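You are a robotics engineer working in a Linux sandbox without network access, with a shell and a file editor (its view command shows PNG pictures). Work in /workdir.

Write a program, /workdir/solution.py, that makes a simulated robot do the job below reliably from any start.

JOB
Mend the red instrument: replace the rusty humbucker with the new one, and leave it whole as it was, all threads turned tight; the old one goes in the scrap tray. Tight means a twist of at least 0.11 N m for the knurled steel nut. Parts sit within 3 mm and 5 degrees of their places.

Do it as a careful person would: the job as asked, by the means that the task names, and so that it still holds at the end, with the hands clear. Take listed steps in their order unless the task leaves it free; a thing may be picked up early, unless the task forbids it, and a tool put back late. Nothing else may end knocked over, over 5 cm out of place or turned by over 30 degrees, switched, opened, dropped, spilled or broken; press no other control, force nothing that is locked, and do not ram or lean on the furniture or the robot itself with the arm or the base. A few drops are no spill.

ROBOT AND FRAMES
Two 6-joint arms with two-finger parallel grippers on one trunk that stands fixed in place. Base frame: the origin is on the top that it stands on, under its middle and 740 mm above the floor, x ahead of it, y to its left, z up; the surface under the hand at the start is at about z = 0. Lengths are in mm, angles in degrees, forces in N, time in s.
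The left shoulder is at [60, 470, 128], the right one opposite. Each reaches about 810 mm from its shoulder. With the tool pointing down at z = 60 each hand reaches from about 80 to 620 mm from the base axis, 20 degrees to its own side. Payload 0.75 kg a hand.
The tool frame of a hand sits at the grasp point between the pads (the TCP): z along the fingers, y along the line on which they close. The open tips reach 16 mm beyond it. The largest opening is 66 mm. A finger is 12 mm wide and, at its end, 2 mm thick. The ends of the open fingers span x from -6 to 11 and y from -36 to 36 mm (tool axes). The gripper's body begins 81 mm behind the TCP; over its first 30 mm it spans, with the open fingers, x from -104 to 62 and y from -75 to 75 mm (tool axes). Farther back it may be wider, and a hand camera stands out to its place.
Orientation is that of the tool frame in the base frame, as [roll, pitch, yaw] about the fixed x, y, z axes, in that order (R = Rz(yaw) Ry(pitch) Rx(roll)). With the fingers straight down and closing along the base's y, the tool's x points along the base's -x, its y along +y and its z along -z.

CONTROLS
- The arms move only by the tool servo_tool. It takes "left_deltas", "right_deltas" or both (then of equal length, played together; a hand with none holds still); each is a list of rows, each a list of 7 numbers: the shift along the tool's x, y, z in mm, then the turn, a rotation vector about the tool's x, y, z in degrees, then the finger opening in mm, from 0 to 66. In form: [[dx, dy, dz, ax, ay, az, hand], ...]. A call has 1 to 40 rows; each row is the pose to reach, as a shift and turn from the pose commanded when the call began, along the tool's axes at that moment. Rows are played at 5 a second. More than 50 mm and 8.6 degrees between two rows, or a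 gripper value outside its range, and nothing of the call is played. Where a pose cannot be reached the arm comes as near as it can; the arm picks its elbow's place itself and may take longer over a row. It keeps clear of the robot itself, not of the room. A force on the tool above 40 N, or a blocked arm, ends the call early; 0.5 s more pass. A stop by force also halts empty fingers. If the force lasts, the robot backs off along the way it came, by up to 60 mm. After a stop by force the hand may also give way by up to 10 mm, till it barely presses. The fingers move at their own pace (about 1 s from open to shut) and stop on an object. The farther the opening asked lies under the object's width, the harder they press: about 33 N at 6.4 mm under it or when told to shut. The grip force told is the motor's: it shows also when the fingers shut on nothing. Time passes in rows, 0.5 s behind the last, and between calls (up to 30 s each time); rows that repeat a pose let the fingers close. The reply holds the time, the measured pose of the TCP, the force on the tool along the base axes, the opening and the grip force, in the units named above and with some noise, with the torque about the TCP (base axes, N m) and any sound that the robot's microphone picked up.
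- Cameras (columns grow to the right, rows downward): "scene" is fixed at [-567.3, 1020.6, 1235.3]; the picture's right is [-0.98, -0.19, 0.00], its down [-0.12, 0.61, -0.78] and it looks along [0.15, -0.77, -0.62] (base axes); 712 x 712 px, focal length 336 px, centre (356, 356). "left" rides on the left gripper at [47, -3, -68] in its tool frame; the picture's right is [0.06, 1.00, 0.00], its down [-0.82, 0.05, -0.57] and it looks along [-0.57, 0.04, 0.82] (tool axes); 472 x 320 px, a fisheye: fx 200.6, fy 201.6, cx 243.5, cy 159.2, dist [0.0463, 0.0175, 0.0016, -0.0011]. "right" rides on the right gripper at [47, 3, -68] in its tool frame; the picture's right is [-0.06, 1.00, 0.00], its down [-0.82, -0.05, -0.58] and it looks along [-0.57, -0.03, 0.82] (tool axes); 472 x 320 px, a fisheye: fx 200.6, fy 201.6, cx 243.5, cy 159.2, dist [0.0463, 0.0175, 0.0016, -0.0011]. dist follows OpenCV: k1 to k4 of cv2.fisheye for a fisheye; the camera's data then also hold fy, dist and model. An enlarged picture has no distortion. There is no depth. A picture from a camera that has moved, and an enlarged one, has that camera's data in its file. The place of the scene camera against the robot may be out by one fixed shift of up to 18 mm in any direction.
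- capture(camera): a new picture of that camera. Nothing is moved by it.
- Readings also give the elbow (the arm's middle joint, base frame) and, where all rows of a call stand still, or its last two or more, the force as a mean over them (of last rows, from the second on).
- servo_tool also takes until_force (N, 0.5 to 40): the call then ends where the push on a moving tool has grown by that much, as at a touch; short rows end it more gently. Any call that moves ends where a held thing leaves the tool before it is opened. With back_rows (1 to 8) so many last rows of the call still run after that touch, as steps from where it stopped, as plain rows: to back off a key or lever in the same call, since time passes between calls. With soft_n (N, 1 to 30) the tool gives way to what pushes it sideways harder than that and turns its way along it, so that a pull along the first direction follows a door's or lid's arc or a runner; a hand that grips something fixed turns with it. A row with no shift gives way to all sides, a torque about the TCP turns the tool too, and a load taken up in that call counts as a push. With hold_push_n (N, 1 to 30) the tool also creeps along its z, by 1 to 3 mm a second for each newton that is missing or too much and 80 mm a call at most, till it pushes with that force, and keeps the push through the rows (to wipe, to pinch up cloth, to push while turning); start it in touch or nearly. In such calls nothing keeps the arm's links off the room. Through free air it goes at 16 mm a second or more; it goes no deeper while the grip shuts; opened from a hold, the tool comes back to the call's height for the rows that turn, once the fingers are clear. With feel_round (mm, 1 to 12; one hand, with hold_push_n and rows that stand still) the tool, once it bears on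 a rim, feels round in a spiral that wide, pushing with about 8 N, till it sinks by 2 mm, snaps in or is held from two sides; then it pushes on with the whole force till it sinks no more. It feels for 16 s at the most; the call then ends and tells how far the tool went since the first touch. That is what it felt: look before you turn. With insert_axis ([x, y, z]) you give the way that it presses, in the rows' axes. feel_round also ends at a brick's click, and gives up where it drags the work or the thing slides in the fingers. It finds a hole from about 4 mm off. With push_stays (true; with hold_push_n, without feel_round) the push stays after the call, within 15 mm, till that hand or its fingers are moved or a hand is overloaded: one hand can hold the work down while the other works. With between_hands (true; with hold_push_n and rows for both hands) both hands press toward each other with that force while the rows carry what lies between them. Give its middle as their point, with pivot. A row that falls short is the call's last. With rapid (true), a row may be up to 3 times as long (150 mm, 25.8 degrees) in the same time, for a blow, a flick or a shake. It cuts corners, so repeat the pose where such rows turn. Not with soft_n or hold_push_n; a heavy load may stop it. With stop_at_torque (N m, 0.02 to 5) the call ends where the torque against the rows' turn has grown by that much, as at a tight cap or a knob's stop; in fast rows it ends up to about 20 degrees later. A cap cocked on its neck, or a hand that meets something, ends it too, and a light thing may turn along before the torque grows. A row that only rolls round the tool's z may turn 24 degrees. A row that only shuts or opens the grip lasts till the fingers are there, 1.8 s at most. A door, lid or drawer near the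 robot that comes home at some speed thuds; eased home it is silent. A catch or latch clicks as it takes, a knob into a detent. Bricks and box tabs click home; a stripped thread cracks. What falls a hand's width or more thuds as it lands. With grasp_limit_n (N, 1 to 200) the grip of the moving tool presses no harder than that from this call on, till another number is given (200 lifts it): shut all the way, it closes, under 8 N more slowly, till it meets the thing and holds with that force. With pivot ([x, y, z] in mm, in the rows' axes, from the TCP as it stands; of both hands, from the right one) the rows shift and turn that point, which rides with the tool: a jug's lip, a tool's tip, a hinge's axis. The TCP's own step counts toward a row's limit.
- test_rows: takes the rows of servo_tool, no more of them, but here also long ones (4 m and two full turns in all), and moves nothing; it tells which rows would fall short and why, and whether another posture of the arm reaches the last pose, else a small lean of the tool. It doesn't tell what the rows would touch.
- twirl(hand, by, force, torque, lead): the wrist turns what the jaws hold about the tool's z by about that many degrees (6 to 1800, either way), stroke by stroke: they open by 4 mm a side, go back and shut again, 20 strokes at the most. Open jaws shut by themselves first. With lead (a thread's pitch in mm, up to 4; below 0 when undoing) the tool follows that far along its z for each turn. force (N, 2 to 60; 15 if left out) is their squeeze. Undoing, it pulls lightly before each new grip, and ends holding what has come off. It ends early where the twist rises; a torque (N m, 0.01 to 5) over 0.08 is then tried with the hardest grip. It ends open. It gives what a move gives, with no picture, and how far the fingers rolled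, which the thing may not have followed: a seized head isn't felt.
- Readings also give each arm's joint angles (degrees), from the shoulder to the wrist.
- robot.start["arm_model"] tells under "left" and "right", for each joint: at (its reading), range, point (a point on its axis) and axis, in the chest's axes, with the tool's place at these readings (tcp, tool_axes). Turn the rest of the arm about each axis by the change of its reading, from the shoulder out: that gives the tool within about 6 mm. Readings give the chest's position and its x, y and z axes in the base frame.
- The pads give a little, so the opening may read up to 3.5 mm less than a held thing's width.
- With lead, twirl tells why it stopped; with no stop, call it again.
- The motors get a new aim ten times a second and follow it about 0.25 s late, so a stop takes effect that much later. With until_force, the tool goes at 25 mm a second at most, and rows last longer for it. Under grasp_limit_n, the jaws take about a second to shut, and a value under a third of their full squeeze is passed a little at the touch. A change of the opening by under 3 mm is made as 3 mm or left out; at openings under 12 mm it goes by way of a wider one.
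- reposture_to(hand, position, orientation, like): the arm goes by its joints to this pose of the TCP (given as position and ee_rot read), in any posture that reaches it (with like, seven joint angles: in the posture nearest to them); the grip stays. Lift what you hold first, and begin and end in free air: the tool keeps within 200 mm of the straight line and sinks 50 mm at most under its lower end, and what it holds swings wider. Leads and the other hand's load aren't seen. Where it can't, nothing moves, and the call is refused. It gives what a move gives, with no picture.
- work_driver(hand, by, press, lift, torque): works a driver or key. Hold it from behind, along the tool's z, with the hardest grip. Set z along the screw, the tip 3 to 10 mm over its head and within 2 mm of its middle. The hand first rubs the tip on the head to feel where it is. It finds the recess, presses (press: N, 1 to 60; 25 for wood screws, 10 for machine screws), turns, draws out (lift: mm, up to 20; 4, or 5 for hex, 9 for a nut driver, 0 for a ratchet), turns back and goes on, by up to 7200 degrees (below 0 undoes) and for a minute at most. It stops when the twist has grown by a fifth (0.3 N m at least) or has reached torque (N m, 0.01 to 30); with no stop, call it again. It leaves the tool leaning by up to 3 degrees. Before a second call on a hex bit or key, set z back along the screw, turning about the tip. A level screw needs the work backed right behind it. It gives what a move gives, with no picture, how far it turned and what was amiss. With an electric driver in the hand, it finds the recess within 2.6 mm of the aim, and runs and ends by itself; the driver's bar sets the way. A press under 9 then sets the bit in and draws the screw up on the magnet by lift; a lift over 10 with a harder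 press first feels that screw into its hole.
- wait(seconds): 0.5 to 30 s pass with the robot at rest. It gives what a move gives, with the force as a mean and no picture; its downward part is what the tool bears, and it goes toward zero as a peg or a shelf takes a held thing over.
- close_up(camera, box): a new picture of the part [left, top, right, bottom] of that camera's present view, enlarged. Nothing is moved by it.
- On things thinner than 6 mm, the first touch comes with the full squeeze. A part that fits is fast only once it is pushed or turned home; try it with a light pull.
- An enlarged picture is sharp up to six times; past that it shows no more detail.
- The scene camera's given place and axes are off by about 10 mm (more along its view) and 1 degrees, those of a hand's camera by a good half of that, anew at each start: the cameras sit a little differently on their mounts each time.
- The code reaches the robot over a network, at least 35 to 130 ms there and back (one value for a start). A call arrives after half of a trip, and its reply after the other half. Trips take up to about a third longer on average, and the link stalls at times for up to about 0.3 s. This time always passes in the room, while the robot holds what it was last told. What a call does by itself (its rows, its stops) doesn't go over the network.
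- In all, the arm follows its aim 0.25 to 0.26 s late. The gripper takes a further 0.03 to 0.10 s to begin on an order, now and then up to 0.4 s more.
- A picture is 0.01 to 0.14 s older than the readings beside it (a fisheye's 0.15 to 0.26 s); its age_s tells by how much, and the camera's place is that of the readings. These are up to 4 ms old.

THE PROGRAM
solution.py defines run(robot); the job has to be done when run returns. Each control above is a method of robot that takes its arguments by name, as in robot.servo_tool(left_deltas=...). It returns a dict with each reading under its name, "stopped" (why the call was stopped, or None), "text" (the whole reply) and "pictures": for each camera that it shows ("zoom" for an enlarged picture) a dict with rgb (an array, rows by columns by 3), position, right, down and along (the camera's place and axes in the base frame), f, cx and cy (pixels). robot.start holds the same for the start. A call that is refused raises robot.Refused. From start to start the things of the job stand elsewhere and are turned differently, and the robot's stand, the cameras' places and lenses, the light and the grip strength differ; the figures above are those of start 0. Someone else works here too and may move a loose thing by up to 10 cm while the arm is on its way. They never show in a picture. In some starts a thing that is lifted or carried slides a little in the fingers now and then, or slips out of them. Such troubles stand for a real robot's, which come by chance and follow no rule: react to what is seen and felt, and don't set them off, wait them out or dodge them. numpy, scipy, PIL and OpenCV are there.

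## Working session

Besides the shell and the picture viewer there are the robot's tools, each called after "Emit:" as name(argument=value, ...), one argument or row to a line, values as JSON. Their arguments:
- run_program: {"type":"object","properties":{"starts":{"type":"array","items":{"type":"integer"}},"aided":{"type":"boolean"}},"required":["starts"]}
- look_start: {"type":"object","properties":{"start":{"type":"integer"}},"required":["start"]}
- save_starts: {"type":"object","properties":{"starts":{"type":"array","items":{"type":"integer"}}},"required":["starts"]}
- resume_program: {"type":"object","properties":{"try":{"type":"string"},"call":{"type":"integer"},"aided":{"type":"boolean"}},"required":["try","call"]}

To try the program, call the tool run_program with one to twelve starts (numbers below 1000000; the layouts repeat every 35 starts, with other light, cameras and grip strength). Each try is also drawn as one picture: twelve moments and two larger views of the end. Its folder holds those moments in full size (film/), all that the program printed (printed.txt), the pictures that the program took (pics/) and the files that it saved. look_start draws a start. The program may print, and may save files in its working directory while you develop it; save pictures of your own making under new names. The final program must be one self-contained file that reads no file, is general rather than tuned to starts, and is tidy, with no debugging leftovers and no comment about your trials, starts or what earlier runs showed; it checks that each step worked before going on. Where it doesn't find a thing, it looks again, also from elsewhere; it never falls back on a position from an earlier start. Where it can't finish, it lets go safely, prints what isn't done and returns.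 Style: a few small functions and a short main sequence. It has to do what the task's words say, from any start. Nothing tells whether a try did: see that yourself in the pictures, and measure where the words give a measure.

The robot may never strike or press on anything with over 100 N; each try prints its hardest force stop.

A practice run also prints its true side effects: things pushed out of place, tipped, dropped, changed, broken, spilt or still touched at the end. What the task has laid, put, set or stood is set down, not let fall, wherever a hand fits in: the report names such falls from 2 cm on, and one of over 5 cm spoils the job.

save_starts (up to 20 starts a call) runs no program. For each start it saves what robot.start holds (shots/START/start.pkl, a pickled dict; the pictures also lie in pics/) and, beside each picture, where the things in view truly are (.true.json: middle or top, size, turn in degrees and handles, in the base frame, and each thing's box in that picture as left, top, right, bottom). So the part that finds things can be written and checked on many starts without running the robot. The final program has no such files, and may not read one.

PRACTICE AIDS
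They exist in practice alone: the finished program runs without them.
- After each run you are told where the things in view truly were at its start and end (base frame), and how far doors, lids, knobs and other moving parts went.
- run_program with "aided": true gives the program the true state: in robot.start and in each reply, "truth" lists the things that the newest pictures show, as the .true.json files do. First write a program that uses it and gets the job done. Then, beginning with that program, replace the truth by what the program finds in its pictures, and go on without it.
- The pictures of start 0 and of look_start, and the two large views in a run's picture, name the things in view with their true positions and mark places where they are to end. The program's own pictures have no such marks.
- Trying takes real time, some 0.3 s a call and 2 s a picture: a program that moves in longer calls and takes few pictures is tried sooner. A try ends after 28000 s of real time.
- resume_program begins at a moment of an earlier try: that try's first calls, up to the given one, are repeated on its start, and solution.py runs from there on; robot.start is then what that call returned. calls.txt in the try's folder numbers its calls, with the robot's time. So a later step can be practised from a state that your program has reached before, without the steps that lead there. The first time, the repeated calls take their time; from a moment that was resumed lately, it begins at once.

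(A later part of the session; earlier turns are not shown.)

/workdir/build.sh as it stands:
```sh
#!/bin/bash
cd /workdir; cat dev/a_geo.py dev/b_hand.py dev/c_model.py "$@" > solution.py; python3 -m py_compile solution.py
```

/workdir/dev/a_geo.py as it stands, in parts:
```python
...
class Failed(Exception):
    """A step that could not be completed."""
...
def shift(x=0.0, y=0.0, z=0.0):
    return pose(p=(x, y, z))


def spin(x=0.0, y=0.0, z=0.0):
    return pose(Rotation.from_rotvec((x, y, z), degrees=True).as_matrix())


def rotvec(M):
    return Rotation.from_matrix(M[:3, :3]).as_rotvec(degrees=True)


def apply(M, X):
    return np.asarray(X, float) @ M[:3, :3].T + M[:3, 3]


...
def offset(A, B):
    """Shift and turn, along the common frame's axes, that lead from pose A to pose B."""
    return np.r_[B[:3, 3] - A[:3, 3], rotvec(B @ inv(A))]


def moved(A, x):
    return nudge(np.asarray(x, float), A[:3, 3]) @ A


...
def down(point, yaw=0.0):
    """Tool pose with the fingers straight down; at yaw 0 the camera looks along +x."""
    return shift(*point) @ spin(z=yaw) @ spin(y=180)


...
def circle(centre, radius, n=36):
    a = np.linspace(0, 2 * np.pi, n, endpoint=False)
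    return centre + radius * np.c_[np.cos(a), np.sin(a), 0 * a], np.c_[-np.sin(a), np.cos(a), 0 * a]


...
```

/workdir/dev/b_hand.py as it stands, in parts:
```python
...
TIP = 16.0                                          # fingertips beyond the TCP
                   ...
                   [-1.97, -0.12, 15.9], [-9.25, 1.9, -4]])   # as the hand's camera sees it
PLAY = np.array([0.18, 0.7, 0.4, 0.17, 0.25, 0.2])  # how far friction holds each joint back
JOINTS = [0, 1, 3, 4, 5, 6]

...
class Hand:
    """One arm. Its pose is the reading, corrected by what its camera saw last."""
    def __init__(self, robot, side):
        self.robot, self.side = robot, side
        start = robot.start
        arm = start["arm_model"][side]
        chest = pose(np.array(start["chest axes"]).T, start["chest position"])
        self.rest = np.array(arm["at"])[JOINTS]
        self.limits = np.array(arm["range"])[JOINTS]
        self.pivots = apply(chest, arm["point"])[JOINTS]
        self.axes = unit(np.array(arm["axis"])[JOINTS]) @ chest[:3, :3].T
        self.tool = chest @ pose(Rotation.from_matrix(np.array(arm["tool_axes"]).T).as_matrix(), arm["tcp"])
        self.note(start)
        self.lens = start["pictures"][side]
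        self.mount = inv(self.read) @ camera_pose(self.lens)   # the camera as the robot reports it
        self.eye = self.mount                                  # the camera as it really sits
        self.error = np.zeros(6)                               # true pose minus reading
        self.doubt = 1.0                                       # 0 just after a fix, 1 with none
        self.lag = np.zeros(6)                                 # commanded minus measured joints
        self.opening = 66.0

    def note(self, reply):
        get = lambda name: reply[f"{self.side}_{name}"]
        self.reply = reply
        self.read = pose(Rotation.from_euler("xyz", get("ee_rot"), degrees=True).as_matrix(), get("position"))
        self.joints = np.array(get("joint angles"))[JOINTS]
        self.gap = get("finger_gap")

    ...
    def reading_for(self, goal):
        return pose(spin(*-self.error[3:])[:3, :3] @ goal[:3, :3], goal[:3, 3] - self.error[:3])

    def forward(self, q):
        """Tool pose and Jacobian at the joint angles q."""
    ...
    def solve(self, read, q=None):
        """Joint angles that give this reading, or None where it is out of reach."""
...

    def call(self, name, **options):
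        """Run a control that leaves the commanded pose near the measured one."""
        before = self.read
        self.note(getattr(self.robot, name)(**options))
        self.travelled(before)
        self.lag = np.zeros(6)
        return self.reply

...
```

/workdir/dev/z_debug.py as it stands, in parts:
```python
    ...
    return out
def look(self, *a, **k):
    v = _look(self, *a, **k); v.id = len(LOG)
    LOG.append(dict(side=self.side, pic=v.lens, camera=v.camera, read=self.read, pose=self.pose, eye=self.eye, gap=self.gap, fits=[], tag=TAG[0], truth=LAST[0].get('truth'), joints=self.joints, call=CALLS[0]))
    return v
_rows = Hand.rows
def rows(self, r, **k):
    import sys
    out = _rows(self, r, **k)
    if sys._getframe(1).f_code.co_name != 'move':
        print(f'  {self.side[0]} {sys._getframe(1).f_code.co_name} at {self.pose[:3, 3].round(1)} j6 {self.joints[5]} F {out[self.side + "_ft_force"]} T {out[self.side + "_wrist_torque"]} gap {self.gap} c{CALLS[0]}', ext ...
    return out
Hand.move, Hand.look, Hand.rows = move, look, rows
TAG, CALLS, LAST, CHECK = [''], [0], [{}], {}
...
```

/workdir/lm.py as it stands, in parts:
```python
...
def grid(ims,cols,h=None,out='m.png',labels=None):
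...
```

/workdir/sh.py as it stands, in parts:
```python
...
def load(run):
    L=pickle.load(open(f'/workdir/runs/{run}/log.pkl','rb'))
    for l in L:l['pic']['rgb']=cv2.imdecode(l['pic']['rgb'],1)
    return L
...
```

View /workdir/m.png

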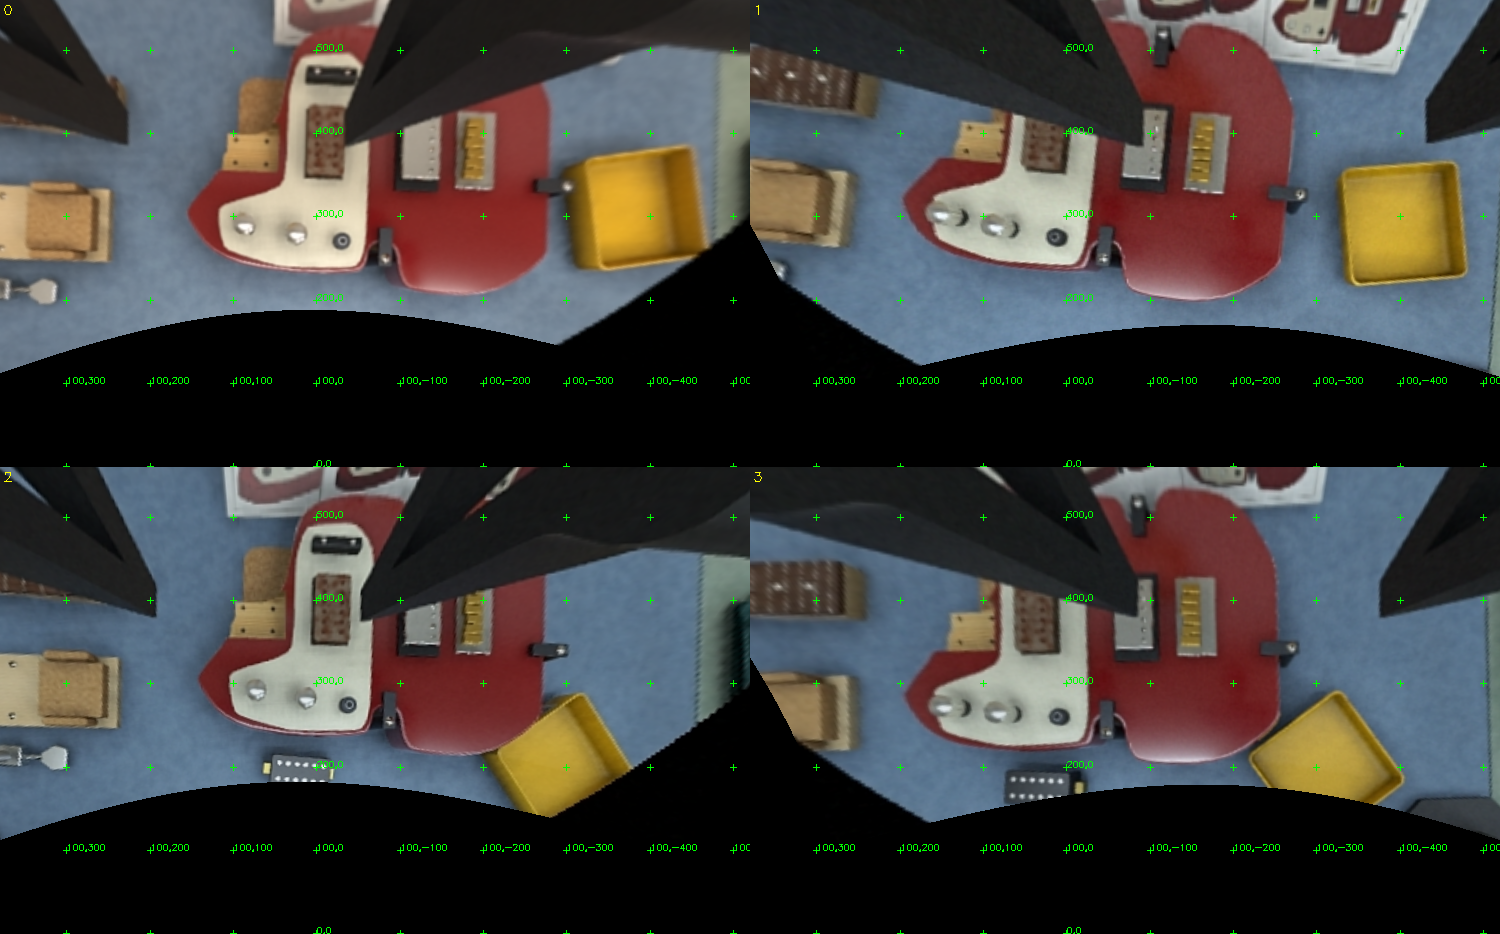

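```bash
cd /workdir && cat > pl.py <<'EOF'
import numpy as np,cv2
def plot(x,y,W=260,H=200,line=True,title=''):
    im=np.full((H,W,3),255,np.uint8);x=np.asarray(x,float);y=np.asarray(y,float)
    x0,x1,y0,y1=x.min(),x.max()+1e-9,y.min(),y.max()+1e-9
    f=lambda a,b:(int(5+(a-x0)/(x1-x0)*(W-10)),int(H-12-(b-y0)/(y1-y0)*(H-30)))
    cv2.line(im,f(x0,0),f(x1,0),(200,200,200));cv2.line(im,f(0,y0),f(0,y1),(200,200,200))
    P=[f(a,b) for a,b in zip(x,y)]
    if line: cv2.polylines(im,[np.array(P)],False,(120,120,255))
    for p in P: cv2.circle(im,p,1,(0,0,160),-1)
    cv2.putText(im,f'{title} y {y0:.2f}..{y1:.2f}',(30,12),0,.38,(0,0,0));cv2.putText(im,f'x {x0:.2f}..{x1:.2f}',(30,H-2),0,.35,(0,0,0))
    return im
EOF
cat > j1.py <<'EOF'
import pickle,numpy as np
from pl import plot; from lm import grid
np.set_printoptions(precision=2,suppress=True,linewidth=200)
ims=[]
for r,run in enumerate(['019_start3','019_start8']):
    o=pickle.load(open(f'runs/{run}/out.pkl','rb'))
    lag=np.array([e['qc']-e['q'] for e in o]);tau=np.array([e['J'].T@np.r_[e['F'],np.radians(e['T'])*1000] for e in o])/np.radians(1)/1000
    ims+=[plot(range(len(o)),lag[:,j],title=f'lag{j}') for j in range(6)]+[plot(lag[:,j],tau[:,j],line=False,title='tau') for j in range(6)]
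    for e in o:
        if e['tag']=='deg': print(e['qc']-e['q'],e['cmd'][:3,3]-e['read'][:3,3],e['F'])
grid(ims,6)
EOF
python3 j1.py 2>&1 | tail -30
```

```text
[ 0.05 -0.45  0.21 -0.01 -0.21  0.15] [-0.42 -0.09  2.98] [-2.9, 6.2, -2.9]
[-0.02 -0.2  -0.06  0.15 -0.11  0.08] [-0.15 -0.65  2.07] [-0.7, 2.1, -1.9]
[ 0.02 -0.14 -0.14  0.12  0.01  0.31] [-0.34 -0.71  1.93] [0.1, -0.8, -0.4]
[ 0.05 -0.23  0.04 -0.13  0.01  0.26] [-0.08  0.23  1.77] [-2.4, 2.6, -2.7]
[ 0.04 -0.18 -0.28 -0.08 -0.04  0.04] [ 0.34 -0.87  3.02] [1.2, -1.3, 0.3]
[ 0.01 -0.18 -0.11  0.03 -0.03 -0.19] [ 0.01 -0.58  2.08] [-0.2, 0.4, -0.3]
[ 0.09 -0.27  0.22 -0.09  0.   -0.01] [-0.83  0.49  1.31] [3.2, -6.1, 1.0]
[ 0.   -0.16 -0.07 -0.06  0.1   0.1 ] [0.09 0.27 1.79] [-0.2, 0.0, 0.0]
[-0.02 -0.22 -0.03 -0.09  0.21  0.18] [0.17 0.82 2.17] [4.2, -6.8, 2.0]
[ 0.01 -0.31 -0.02  0.03 -0.2   0.  ] [ 0.16 -0.7   2.76] [1.4, -1.4, -0.5]
[ 0.08 -0.26 -0.33 -0.09  0.32  0.28] [-0.31 -0.12  3.89] [1.5, -5.8, 0.8]
[ 0.02 -0.37  0.09 -0.01  0.06 -0.08] [-0.4   0.5   2.76] [1.1, -0.3, 0.0]
[ 0.06 -0.29 -0.21  0.04  0.19  0.16] [-0.62 -0.29  3.78] [1.8, -6.9, 1.6]
[-0.02 -0.32 -0.07  0.11  0.11  0.17] [-0.25  0.15  3.17] [0.4, -1.4, -0.7]
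[-0.03 -0.16  0.03  0.25 -0.19  0.14] [-0.34 -0.71  1.23] [1.2, -2.2, -0.3]
[-0.07 -0.23 -0.28  0.05  0.2   0.13] [ 0.52 -0.07  3.47] [0.9, -2.1, -0.2]
[ 0.03 -0.2  -0.32  0.05  0.21  0.23] [-0.26 -0.37  3.42] [1.9, -1.7, -0.1]
[-0.   -0.12 -0.13  0.17  0.1  -0.02] [-0.49 -0.38  1.68] [1.7, -2.2, 0.8]
[ 0.02 -0.17 -0.42 -0.04  0.23 -0.08] [ 0.27 -0.61  3.71] [-2.2, 4.3, -1.7]
[-0.07 -0.23  0.02  0.28 -0.22  0.03] [-0.11 -0.63  1.89] [-1.1, 3.7, -1.6]
[ 0.06 -0.38 -0.21  0.12  0.1   0.06] [-0.73 -0.68  4.57] [2.3, -5.1, 0.6]
[ 0.01 -0.12 -0.1   0.04 -0.09  0.01] [ 0.06 -0.7   1.56] [0.6, -0.2, -1.1]
[-0.04 -0.26 -0.08  0.09 -0.06  0.16] [ 0.19 -0.32  2.59] [1.2, 0.5, -0.3]
[ 0.07 -0.35 -0.15  0.15 -0.08 -0.14] [-0.7  -1.2   3.86] [-1.0, 4.1, -2.2]
```

View /workdir/m.png

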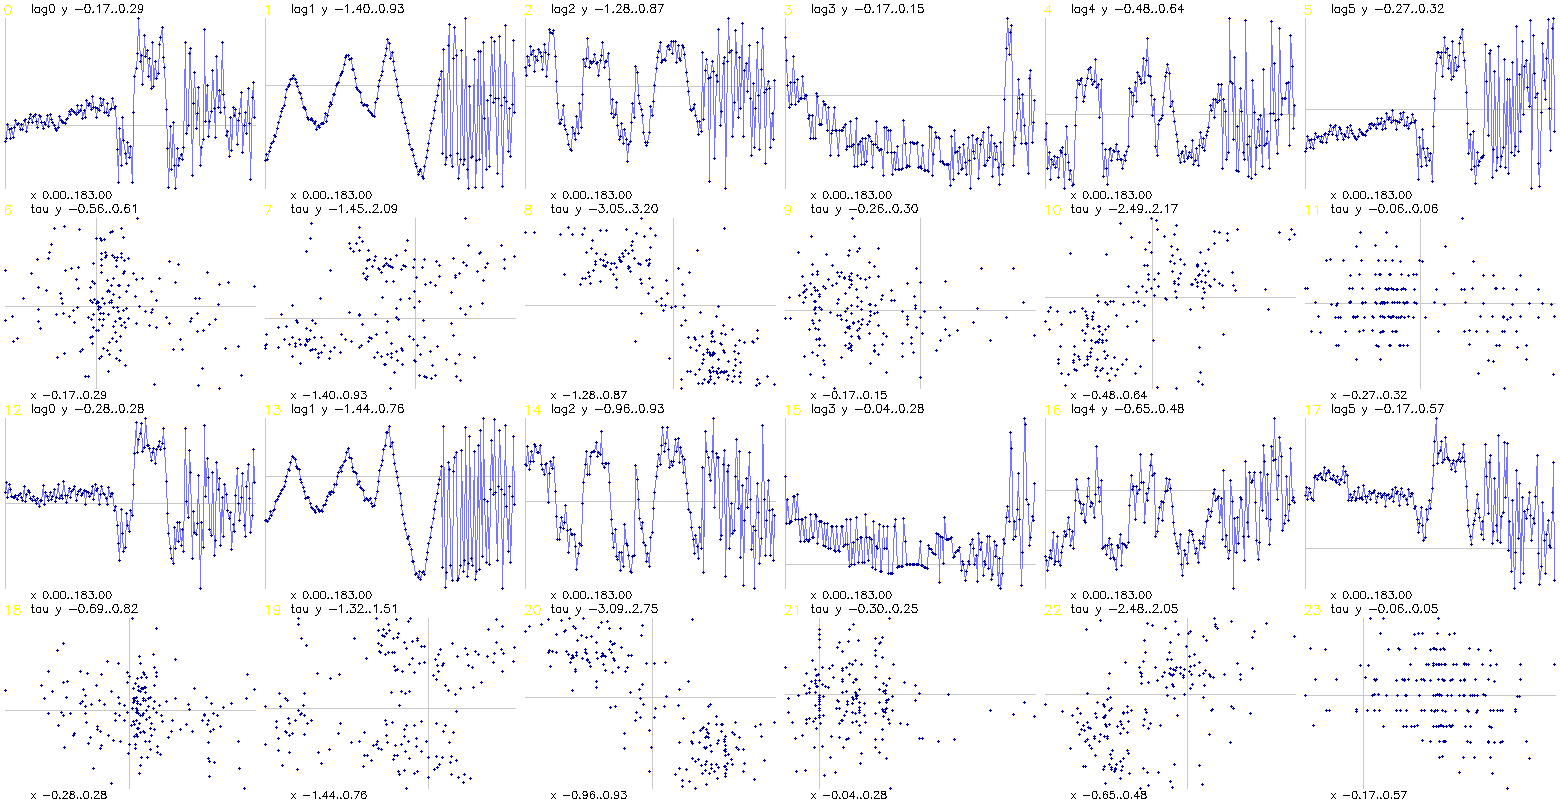

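```bash
cd /workdir && cat > j2.py <<'EOF'
import pickle,numpy as np
from pl import plot; from lm import grid
np.set_printoptions(precision=2,suppress=True,linewidth=200)
ims=[]
for r,run in enumerate(['019_start3','019_start8']):
    o=pickle.load(open(f'runs/{run}/out.pkl','rb'))
    qc=np.array([e['qc'] for e in o]);q=np.array([e['q'] for e in o]);t=np.array([e['tag'] for e in o])
    lag=qc-q;s=(t=='z')|(t=='x');rr=np.where((t=='r')|(t=='pre'))[0]
    for j in (0,1,2,4): ims.append(plot(q[s,j],lag[s,j],390,240,title=f'lag{j} vs q slow'))
    for j in (0,1,2,4): ims.append(plot(qc[rr,j]-qc[rr-1,j],lag[rr,j],390,240,line=False,title=f'lag{j} vs dq random'))
grid(ims,4)
EOF
python3 j2.py 2>&1 | tail -30
```

```text
(no output)
```

View /workdir/m.png

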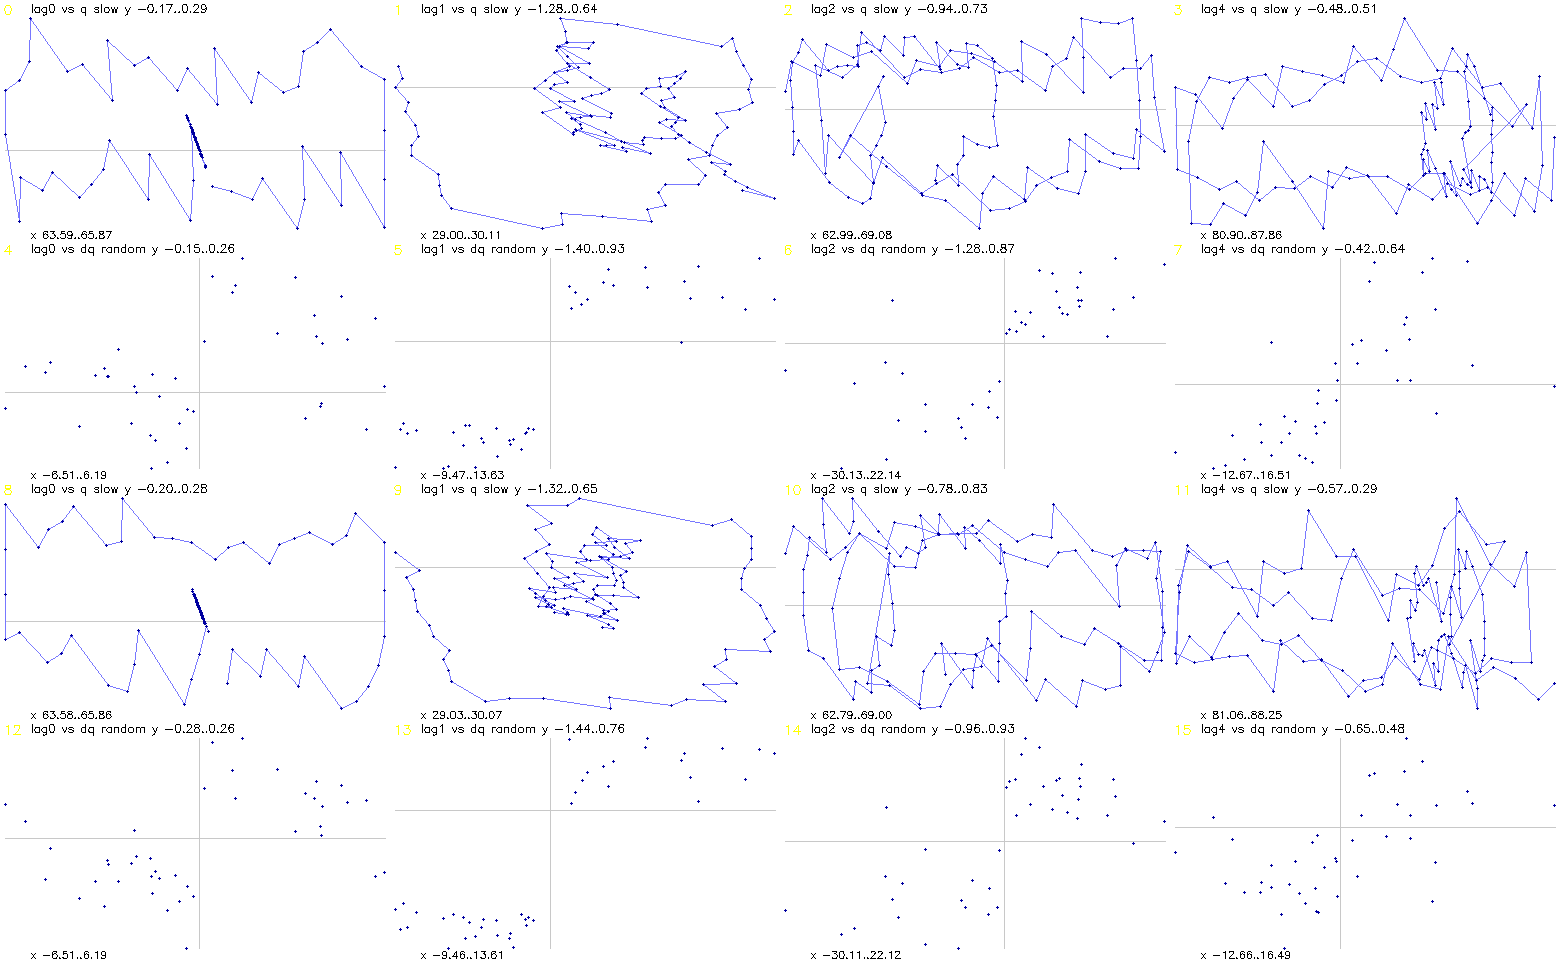

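```bash
cd /workdir
python3 - <<'EOF'
p='dev/b_hand.py';s=open(p).read()
s=s.replace('''PLAY = np.array([0.18, 0.7, 0.4, 0.17, 0.25, 0.2])  # how far friction holds each joint back
''','''PLAY = np.array([0.13, 0.8, 0.47, 0.15, 0.24, 0.2])  # how far friction holds each joint back
SAG = np.array([0.02, -0.3, -0.05, 0, -0.03, 0.05])  # how far its weight holds it back
''')
s=s.replace('''        self.lag = np.zeros(6)                                 # commanded minus measured joints
''','''        self.aim = self.read                                   # the pose commanded last
''')
a=s.index('    def call(self');b=s.index('    def look(self')
s=s[:a]+'''    def play(self, aims, opening=None, **options):
        """Command these poses, one a row."""
        self.opening = self.opening if opening is None else opening
        rows = [[*M[:3, 3], *rotvec(M), self.opening] for M in inv(self.aim) @ np.array(aims)]
        before = self.read
        self.note(self.robot.servo_tool(**{f"{self.side}_deltas": np.array(rows).tolist()}, **options))
        self.aim = self.read if "now the measured one" in self.reply["text"] else aims[-1]
        way = offset(before, self.read)
        self.doubt = min(1.0, self.doubt + norm(way[:3]) / 300 + norm(way[3:]) / 900)
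        if "out of reach" in self.reply["text"]:
            raise Failed(f"the {self.side} hand cannot get to its goal")

    def move(self, goal, opening=None, pace=30.0, insist=False, **options):
        """One straight move, with each joint's friction allowed for."""
        target = self.reading_for(goal)
        way = offset(self.read, target)
        q0, q1, aimed = self.solve(self.read), self.solve(target), self.solve(self.aim)
        near = self.solve(moved(target, -way * min(1, 8 / (norm(way) + 1e-9))), q1)
        if q1 is None or near is None:
            raise Failed(f"the {self.side} hand cannot reach {goal[:3, 3].round()}")
        sense = np.sign(q1 - near) * (abs(q1 - near) > PLAY / 4)
        stuck = 0 if q0 is None or aimed is None or not insist else sense * (aimed - q0 - SAG)
        end = self.forward(q1 + SAG + sense * np.clip(stuck, PLAY, 2 * PLAY))[0]
        first = moved(self.read, offset(target, end)) if norm(way[:3]) < 60 else self.aim
        way = offset(first, end)
        n = int(np.ceil(max(norm(way[:3]) / pace, norm(way[3:]) / 6, 1)))
        aims = [moved(first, way * min(k / n, 1)) for k in range(1, n + 2)]
        for k in range(0, len(aims), 40):
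            self.play(aims[k:k + 40], opening, **options)
            if self.reply["stopped"]:
                break
        return offset(self.pose, goal)

    def spared(self, goal):
        """A pose with the fingertips at the goal's that leaves the jerky shoulder joint alone."""
        J = self.forward(self.joints)[1]
        way = offset(self.pose, goal)
        if abs(np.linalg.lstsq(J, way, rcond=1e-6)[0][1]) > 0.4:
            return goal
        J[:, 1] = 0
        weights = np.array([1, 1, 1, 0.2, 0.2, 0.2])
        way = J @ np.linalg.lstsq(J * weights[:, None], way * weights, rcond=1e-6)[0]
        return moved(self.pose, way)

    def reach(self, goal, opening=None, pace=30.0, within=(0.5, 1.2), tries=10):
        """Move, and correct until the fingertips lie within (sideways, height) of the goal."""
        for k in range(tries):
            self.move(self.spared(goal), opening, pace, insist=k > 0)
            miss = apply(goal, (0, 0, TIP)) - apply(self.pose, (0, 0, TIP))
            if norm(miss[:2]) < within[0] and abs(miss[2]) < within[1]:
                return True
        return False

    def relaxed(self):
        """The command that holds the arm where it is, with no joint straining."""
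        q = self.solve(self.read)
        return self.read if q is None else self.forward(q + SAG)[0]

    def grip(self, opening, **options):
        self.play([self.relaxed()], **options)
        self.play([self.aim] * 2, opening)
        return self.gap

    def roll(self, to, rise=0.0, pace=23.0, **options):
        """Turn the last joint alone to this angle."""
        by, start = self.joints[5] - to, self.relaxed()
        n = max(int(np.ceil(abs(by) / pace)), 1)
        self.play([start @ shift(z=-rise * k / n) @ spin(z=by * k / n) for k in range(1, n + 1)], **options)

'''+s[b:]
open(p,'w').write(s)
p='dev/z_debug.py';s=open(p).read()
s=s.replace('_rows = Hand.rows','_rows = Hand.play').replace('def rows(self, r, **k):','def rows(self, *a, **k):').replace('out = _rows(self, r, **k)','_rows(self, *a, **k); out = self.reply').replace('Hand.rows = move','Hand.play = move')
open(p,'w').write(s)
EOF
cat > dev/t6.py <<'EOF'
class Job:
    def __init__(s, robot):
        s.L, s.R = Hand(robot, 'left'), Hand(robot, 'right')
def test(j):
    rng = np.random.default_rng(1)
    for H, c in ((j.L, (272, 20, 150)), (j.L, (220, 170, 120)), (j.R, (360, -20, 120))):
        if H is j.R: j.L.move(down((220, 300, 200)))
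        N = []
        for i in range(8):
            p = np.array(c) + rng.uniform(-20, 20, 3)
            H.move(down(p + (0, 0, 15)), 30)
            c0 = CALLS[0]; ok = H.reach(down(p), pace=6); n = CALLS[0] - c0
            H.grip(30); N.append((n, ok, offset(H.pose, down(p)).round(1).tolist()))
        for n in N: print('RES', n)
def steps(): return [('test', test)]
EOF
./build.sh dev/t6.py dev/z_debug.py
```

```text
(no output)
```

Emit:
run_program(
  starts=[3],
)

```text
start 3: the program ran to its end; ended at 217 s after 203 calls; force stops 0; side effects: none; picture: runs/020_start3/film.png
truly, at the start (base frame, mm): new humbucker middle [237.0, -276.0, 14.0], turned 84.0 degrees; scratch plate middle [349.0, 17.0, 58.0], turned -90.0 degrees; knurled steel nut middle [277.0, 65.0, 56.0], turned -90.0 degrees; knurled steel nut middle [270.0, 15.0, 56.0], turned -90.0 degrees; knurled steel nut middle [266.0, -33.0, 56.0], turned -90.0 degrees; dome knob middle [277.0, 65.0, 71.0], turned -90.0 degrees; dome knob middle [270.0, 15.0, 71.0], turned -90.0 degrees; rusty humbucker middle [366.0, -13.0, 50.0], turned -90.0 degrees; scrap tray top [375.0, -360.0, 4.0], turned -89.0 degrees; scrap tray middle [375.0, -360.0, 15.0], turned -89.0 degrees; leaflet middle [620.0, -174.0, 133.0], turned -87.0 degrees; bass tuner middle [202.0, 325.0, 28.0], turned -92.0 degrees
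truly, at the end (base frame, mm): new humbucker middle [237.0, -276.0, 14.0], turned 84.0 degrees; scratch plate middle [349.0, 17.0, 58.0], turned -90.0 degrees; knurled steel nut middle [277.0, 65.0, 56.0], turned -90.0 degrees; knurled steel nut middle [270.0, 15.0, 56.0], turned -90.0 degrees; knurled steel nut middle [266.0, -33.0, 56.0], turned -90.0 degrees; dome knob middle [277.0, 65.0, 71.0], turned -90.0 degrees; dome knob middle [270.0, 15.0, 71.0], turned -90.0 degrees; rusty humbucker middle [366.0, -13.0, 50.0], turned -90.0 degrees; scrap tray top [375.0, -360.0, 4.0], turned -89.0 degrees; bass tuner middle [202.0, 325.0, 28.0], turned -92.0 degrees; bass tuner middle [204.0, 440.0, 28.0], turned -88.0 degrees; leaflet middle [620.0, -174.0, 133.0], turned -87.0 degrees; bass tuner middle [201.0, 555.0, 28.0], turned -94.0 degrees; scrap tray middle [375.0, -360.0, 15.0], turned -89.0 degrees; bass neck middle [415.0, 566.0, 13.0], turned -90.0 degrees
.6 -14.4 132.2] miss [-0.3 -0.4  4. ] [ 0.4 -0.   0.1] F [7.4, 12.5, 1.2] gap 29.9 c183 
  r move [348.6 -14.4 132.2] miss [-0.3  1.2  1.8] [ 0.4 -0.2  0.1] F [0.4, 2.2, -3.0] gap 29.9 c184 
  r move [348.6 -14.4 132.2] miss [0.5 0.2 1.6] [ 0.2 -0.   0.1] F [1.6, 1.5, 0.9] gap 29.9 c185 
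  r move [348.6 -14.4 132.2] miss [0.4 0.1 1.3] [0.1 0.  0.1] F [-3.0, -3.8, -3.3] gap 29.9 c186 
  r move [348.6 -14.4 132.2] miss [-0.2 -1.  -3.8] [-0.3  0.3  0.1] F [-4.4, -7.9, -4.1] gap 29.9 c187 
  r move [348.6 -14.4 132.2] miss [-0.8  0.1  1.9] [-0.   0.1  0.1] F [0.3, -0.3, 0.7] gap 29.9 c188 
  r move [348.6 -14.4 132.2] miss [0.  0.4 0.7] [ 0.1 -0.1  0.1] F [-3.8, -6.8, -3.7] gap 29.9 c189 
  r grip at [349.4 -15.7 132.2] j6 57.7 F [-3.8, -6.8, -1.8] T [0.12, -0.03, 0.03] gap 29.9 c190 
  r grip at [349.5 -15.6 132.3] j6 57.7 F [-2.2, -5.9, -1.4] T [0.07, 0.01, -0.02] gap 29.9 c191 
  r move [378.5 -34.  134.3] miss [-2.9  1.  -3.3] [-0.1  0.3  0.4] F [-5.2, -8.2, -2.7] gap 29.9 c192 
  r move [378.5 -34.  119.3] miss [-1.3  0.6  1.2] [0.1 0.2 0.1] F [4.6, 5.7, 2.6] gap 29.9 c193 
  r move [378.5 -34.  119.3] miss [ 0.  -0.6 -2. ] [-0.  0. -0.] F [-4.5, -6.0, -2.4] gap 29.9 c194 
  r move [378.5 -34.  119.3] miss [-1.3 -0.1 -1.7] [-0.2  0.2 -0. ] F [2.5, 3.3, 2.1] gap 29.9 c195 
  r move [378.5 -34.  119.3] miss [-0.9  0.7  0.2] [ 0.   0.1 -0.1] F [2.4, 2.8, 2.6] gap 29.9 c196 
  r move [378.5 -34.  119.3] miss [ 0.2  1.  -0.7] [ 0.3 -0.1  0.4] F [-5.8, -8.4, -2.8] gap 29.9 c197 
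  r move [378.5 -34.  119.3] miss [-0.7 -0.2  1.6] [-0.   0.1 -0. ] F [0.1, 0.3, -0.8] gap 29.9 c198 
  r move [378.5 -34.  119.3] miss [-0.2 -0.4 -1.9] [-0.2 -0.  -0.1] F [-5.0, -7.7, -2.8] gap 29.9 c199 
  r move [378.5 -34.  119.3] miss [-1.5  0.2 -2.3] [ 0.1  0.4 -0.1] F [-3.2, -5.3, -1.1] gap 29.9 c200 
  r move [378.5 -34.  119.3] miss [-0.4 -0.2 -0.5] [-0.2  0.1  0.1] F [1.9, 2.7, 2.2] gap 29.9 c201 
  r grip at [379.4 -34.3 120. ] j6 53.9 F [-6.3, -7.2, -2.7] T [0.16, -0.1, -0.01] gap 29.9 c202 
  r grip at [379.8 -34.  120.4] j6 53.9 F [-5.5, -6.0, -2.2] T [0.18, -0.06, -0.02] gap 29.9 c203 
RES (10, False, [-2.4, 0.2, 0.0, 0.1, 0.7, 0.1])
RES (10, False, [-0.9, -0.0, -2.7, 0.1, 0.3, 0.0])
RES (5, True, [-0.2, 0.5, -0.6, 0.4, 0.3, 0.0])
RES (10, False, [-1.6, -0.1, 2.7, 0.4, 0.1, -0.1])
RES (4, True, [-0.9, 0.5, -1.0, 0.3, 0.1, 0.2])
RES (7, True, [-1.7, -0.3, -2.9, 0.3, 0.4, 0.0])
RES (7, True, [-0.9, 1.2, -0.1, 0.5, -0.0, 0.1])
RES (9, True, [-1.3, 0.0, -1.1, 0.1, 0.2, 0.1])
```

```bash
cd /workdir && grep RES runs/020_start3/printed.txt | head -16; sed -n 2,30p runs/020_start3/printed.txt | cut -c1-130
```

```text
RES (1, True, [0.2, -0.3, -0.7, 0.5, 0.3, -0.1])
RES (6, True, [-0.3, 0.5, -0.2, 0.3, 0.2, -0.1])
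RES (2, True, [0.0, 0.2, 0.4, 0.0, 0.2, 0.3])
RES (1, True, [0.2, -0.1, 0.8, 0.5, 0.4, 0.0])
RES (2, True, [0.1, 0.0, 0.1, 0.2, -0.0, -0.0])
RES (10, False, [0.6, -0.4, -0.2, 0.0, 0.1, -0.0])
RES (2, True, [-0.2, -0.3, 0.5, 0.1, 0.1, 0.0])
RES (2, True, [0.1, -0.2, 0.5, 0.2, 0.1, -0.1])
RES (2, True, [-0.1, -0.0, 0.5, 0.5, 0.1, 0.0])
RES (1, True, [-0.3, 0.9, 0.4, 0.7, 0.2, 0.1])
RES (10, True, [-0.1, -0.1, -0.9, 0.8, 0.4, -0.2])
RES (9, True, [-0.3, 0.8, -0.1, 0.3, 0.1, 0.0])
RES (10, False, [-0.6, -0.6, -0.1, 0.7, 0.5, -0.3])
RES (3, True, [0.1, 0.4, -1.1, 0.8, 0.2, 0.1])
RES (4, True, [0.2, -0.3, -0.4, -0.0, 0.2, -0.2])
RES (3, True, [-0.4, 1.1, 0.4, 0.0, -0.1, -0.0])
  l move [272.5  38.  150.8] miss [-0.2 -0.9 -0. ] [-0.1 -0.2 -0.1] F [5.0, -9.7, 1.9] gap 29.9 c1 
  l move [272.5  38.  135.8] miss [ 0.2 -0.3 -0.8] [ 0.2  0.1 -0.1] F [2.7, -4.4, 2.0] gap 29.9 c2 
  l grip at [272.3  38.2 136.5] j6 63.9 F [2.8, -5.4, 1.1] T [0.11, 0.1, 0.0] gap 29.9 c3 
  l grip at [272.3  38.3 136.5] j6 63.9 F [2.7, -6.5, 1.1] T [0.06, 0.09, 0.01] gap 29.9 c4 
  l move [289.9  12.5 161.9] miss [-0.3 -0.1 -0.5] [ 0.1  0.1 -0.1] F [-5.1, 8.9, -3.2] gap 29.9 c5 
  l move [289.9  12.5 146.9] miss [-0.1 -0.4 -2.1] [ 0.1  0.  -0.1] F [2.9, -4.0, 1.8] gap 29.9 c6 
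  l move [289.9  12.5 146.9] miss [-0.2 -0.4  3.7] [-0.1 -0.   0.1] F [3.7, -7.9, 2.5] gap 29.9 c7 
  l move [289.9  12.5 146.9] miss [ 0.2 -1.1  1.4] [-0.3 -0.1  0.1] F [-1.5, 3.1, -2.6] gap 29.9 c8 
  l move [289.9  12.5 146.9] miss [-1.   1.5 -0.9] [ 0.5  0.3 -0.3] F [2.8, -5.5, 2.9] gap 29.9 c9 
  l move [289.9  12.5 146.9] miss [ 0.8 -1.2  2.4] [-0.4 -0.3  0.2] F [3.6, -8.0, 1.1] gap 29.9 c10 
  l move [289.9  12.5 146.9] miss [-0.2 -0.2  0.1] [-0.   0.  -0.1] F [-2.6, 4.3, -3.6] gap 29.9 c11 
  l grip at [290.3  12.  147.1] j6 63.3 F [3.2, -6.0, 1.7] T [0.15, 0.13, 0.0] gap 29.9 c12 
  l grip at [290.2  12.  147.1] j6 63.3 F [2.6, -4.3, 2.3] T [0.13, 0.13, 0.04] gap 29.9 c13 
  l move [285.1  16.4 167. ] miss [ 0.5 -0.6  0.6] [-0.1 -0.1 -0.1] F [0.8, -1.6, -2.6] gap 29.9 c14 
  l move [285.1  16.4 152. ] miss [-0.2 -0.  -2.5] [ 0.2  0.  -0.1] F [1.6, -3.6, 2.7] gap 29.9 c15 
  l move [285.1  16.4 152. ] miss [-0.1  0.2  0.4] [-0.1  0.2  0.3] F [3.4, -5.6, 2.5] gap 29.9 c16 
  l grip at [285.1  16.2 151.5] j6 63.3 F [-0.3, 0.4, -0.5] T [0.06, 0.1, -0.01] gap 29.9 c17 
  l grip at [285.1  16.2 151.6] j6 63.3 F [-0.6, 0.9, -0.2] T [0.07, 0.07, -0.01] gap 29.9 c18 
  l move [253.1  30.1 166.5] miss [ 0.4  0.2 -1.3] [0.3 0.1 0.3] F [4.0, -9.7, 2.1] gap 29.9 c19 
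  l move [253.1  30.1 151.5] miss [0.4 0.  0.9] [0.1 0.1 0. ] F [2.7, -7.0, 1.6] gap 29.9 c20 
  l grip at [252.9  30.2 150.6] j6 66.3 F [1.8, -2.4, 0.7] T [0.15, 0.12, -0.01] gap 29.9 c21 
  l grip at [252.9  30.2 150.7] j6 66.3 F [1.4, -1.5, 0.7] T [0.14, 0.12, -0.01] gap 29.9 c22 
  l move [265.2  31.5 157.1] miss [-1.  -1.5 -1.1] [-0.  -0.  -0.2] F [-4.4, 7.6, -2.1] gap 29.9 c23 
  l move [265.2  31.5 142.1] miss [-0.2  0.3 -2.5] [0.2 0.1 0.1] F [1.8, -3.2, 2.9] gap 29.9 c24 
  l move [265.2  31.5 142.1] miss [ 0.3 -0.3  0.1] [ 0.1 -0.  -0. ] F [-3.3, 7.6, -1.5] gap 29.9 c25 
  l grip at [265.   31.6 142. ] j6 64.9 F [2.2, -3.7, 1.0] T [0.16, 0.13, 0.0] gap 29.9 c26 
  l grip at [265.1  31.5 142. ] j6 64.9 F [2.6, -5.0, 2.0] T [0.17, 0.13, 0.01] gap 29.9 c27 
  l move [270.1   5.4 161.1] miss [-0.9 -0.6  0.2] [0.3 0.1 0. ] F [-3.4, 8.4, -3.1] gap 29.9 c28 
  l move [270.1   5.4 146.1] miss [ 0.6 -0.2  2.2] [-0.  -0.1  0. ] F [3.8, -7.7, 1.5] gap 29.9 c29 
```

```bash
cd /workdir && cat > dev/t7.py <<'EOF'
def run(robot):
    import pickle
    out = []
    L, R = Hand(robot, 'left'), Hand(robot, 'right')
    for H, c in ((L, (272, 20, 130)), (R, (360, -20, 110)), (R, (220, -300, 80))):
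        if H is R: L.move(down((220, 300, 200)))
        H.move(down(c), 30)
        q = H.solve(H.read)
        amp = np.array([0.7, 2.5, 1.6, 0.9, 1.1, 0.9])
        s = np.r_[np.linspace(0, 1, 10), np.linspace(1, -1, 24), np.linspace(-1, 1, 24)]
        for a in s:
            H.play([H.forward(q + a * amp * (1, -1, 1, 1, 1, 1))[0]] * 2)
            out.append((H.solve(H.aim), H.solve(H.read), H.joints))
    pickle.dump(out, open('out.pkl', 'wb'))
EOF
./build.sh dev/t7.py; cat > j3.py <<'EOF'
import pickle,numpy as np,sys
from pl import plot; from lm import grid
ims=[]
for run in sys.argv[1:]:
    o=np.array(pickle.load(open(f'runs/{run}/out.pkl','rb'))).reshape(3,-1,3,6)
    for e in o: ims+=[plot(e[:,1,j]-e[:,1,j].mean(),e[:,0,j]-e[:,1,j],260,160,title=f'lag{j}') for j in range(6)]
grid(ims,6)
EOF
```

```text
(no output)
```

Emit:
run_program(
  starts=[3,9],
)

```text
start 3: the program ran to its end; ended at 186 s after 179 calls; force stops 0; side effects: none; picture: runs/021_start3/film.png
truly, at the start (base frame, mm): new humbucker middle [237.0, -276.0, 14.0], turned 84.0 degrees; scratch plate middle [349.0, 17.0, 58.0], turned -90.0 degrees; knurled steel nut middle [277.0, 65.0, 56.0], turned -90.0 degrees; knurled steel nut middle [270.0, 15.0, 56.0], turned -90.0 degrees; knurled steel nut middle [266.0, -33.0, 56.0], turned -90.0 degrees; dome knob middle [277.0, 65.0, 71.0], turned -90.0 degrees; dome knob middle [270.0, 15.0, 71.0], turned -90.0 degrees; rusty humbucker middle [366.0, -13.0, 50.0], turned -90.0 degrees; scrap tray top [375.0, -360.0, 4.0], turned -89.0 degrees; scrap tray middle [375.0, -360.0, 15.0], turned -89.0 degrees; leaflet middle [620.0, -174.0, 133.0], turned -87.0 degrees; bass tuner middle [202.0, 325.0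, 28.0], turned -92.0 degrees
truly, at the end (base frame, mm): new humbucker middle [237.0, -276.0, 14.0], turned 84.0 degrees; scratch plate middle [349.0, 17.0, 58.0], turned -90.0 degrees; knurled steel nut middle [266.0, -33.0, 56.0], turned -90.0 degrees; dome knob middle [277.0, 65.0, 71.0], turned -90.0 degrees; dome knob middle [270.0, 15.0, 71.0], turned -90.0 degrees; rusty humbucker middle [366.0, -13.0, 50.0], turned -90.0 degrees; scrap tray top [375.0, -360.0, 4.0], turned -89.0 degrees; bass tuner middle [202.0, 325.0, 28.0], turned -92.0 degrees; scrap tray middle [375.0, -360.0, 15.0], turned -89.0 degrees; bass tuner middle [204.0, 440.0, 28.0], turned -88.0 degrees; bass tuner middle [201.0, 555.0, 28.0], turned -94.0 degrees; bass neck middle [415.0, 566.0, 13.0], turned -90.0 degrees; folded teal t-shirt middle [327.0, -644.0, 10.0], turned -91.0 degrees; folded teal t-shirt middle [324.0, -648.0, 31.0], turned -89.0 degrees; leaflet middle [620.0, -174.0, 133.0], turned -87.0 degrees

start 9: the program ran to its end; ended at 184 s after 179 calls; force stops 0; side effects: none; picture: runs/021_start9/film.png
truly, at the start (base frame, mm): new humbucker middle [193.0, -332.0, 14.0], turned -2.0 degrees; scratch plate middle [349.0, 17.0, 58.0], turned -90.0 degrees; knurled steel nut middle [277.0, 65.0, 56.0], turned -90.0 degrees; knurled steel nut middle [270.0, 15.0, 56.0], turned -90.0 degrees; knurled steel nut middle [266.0, -33.0, 56.0], turned -90.0 degrees; dome knob middle [277.0, 65.0, 71.0], turned -90.0 degrees; dome knob middle [270.0, 15.0, 71.0], turned -90.0 degrees; rusty humbucker middle [366.0, -13.0, 50.0], turned -90.0 degrees; scrap tray top [357.0, -387.0, 4.0], turned -83.0 degrees; bass neck middle [415.0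, 566.0, 13.0], turned -90.0 degrees; scrap tray middle [357.0, -387.0, 15.0], turned -83.0 degrees; bass tuner middle [204.0, 440.0, 28.0], turned -88.0 degrees; bass tuner middle [201.0, 555.0, 28.0], turned -94.0 degrees; bass tuner middle [202.0, 325.0, 28.0], turned -92.0 degrees; folded teal t-shirt middle [324.0, -648.0, 31.0], turned -89.0 degrees; folded teal t-shirt middle [327.0, -644.0, 10.0], turned -91.0 degrees
truly, at the end (base frame, mm): new humbucker middle [193.0, -332.0, 14.0], turned -2.0 degrees; scratch plate middle [349.0, 17.0, 58.0], turned -90.0 degrees; knurled steel nut middle [270.0, 15.0, 56.0], turned -90.0 degrees; knurled steel nut middle [266.0, -33.0, 56.0], turned -90.0 degrees; rusty humbucker middle [366.0, -13.0, 50.0], turned -90.0 degrees; scrap tray top [357.0, -387.0, 4.0], turned -83.0 degrees; scrap tray middle [357.0, -387.0, 15.0], turned -83.0 degrees; bass tuner middle [202.0, 325.0, 28.0], turned -92.0 degrees; bass tuner middle [204.0, 440.0, 28.0], turned -88.0 degrees; bass tuner middle [201.0, 555.0, 28.0], turned -94.0 degrees; bass neck middle [415.0, 566.0, 13.0], turned -90.0 degrees; folded teal t-shirt middle [327.0, -644.0, 10.0], turned -91.0 degrees; folded teal t-shirt middle [324.0, -648.0, 31.0], turned -89.0 degrees; leaflet middle [610.0, -165.0, 133.0], turned -95.0 degrees; bass tuner middle [204.0, 670.0, 28.0], turned -87.0 degrees
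```

```bash
cd /workdir && python3 j3.py 021_start3 021_start9
```

```text
(no output)
```

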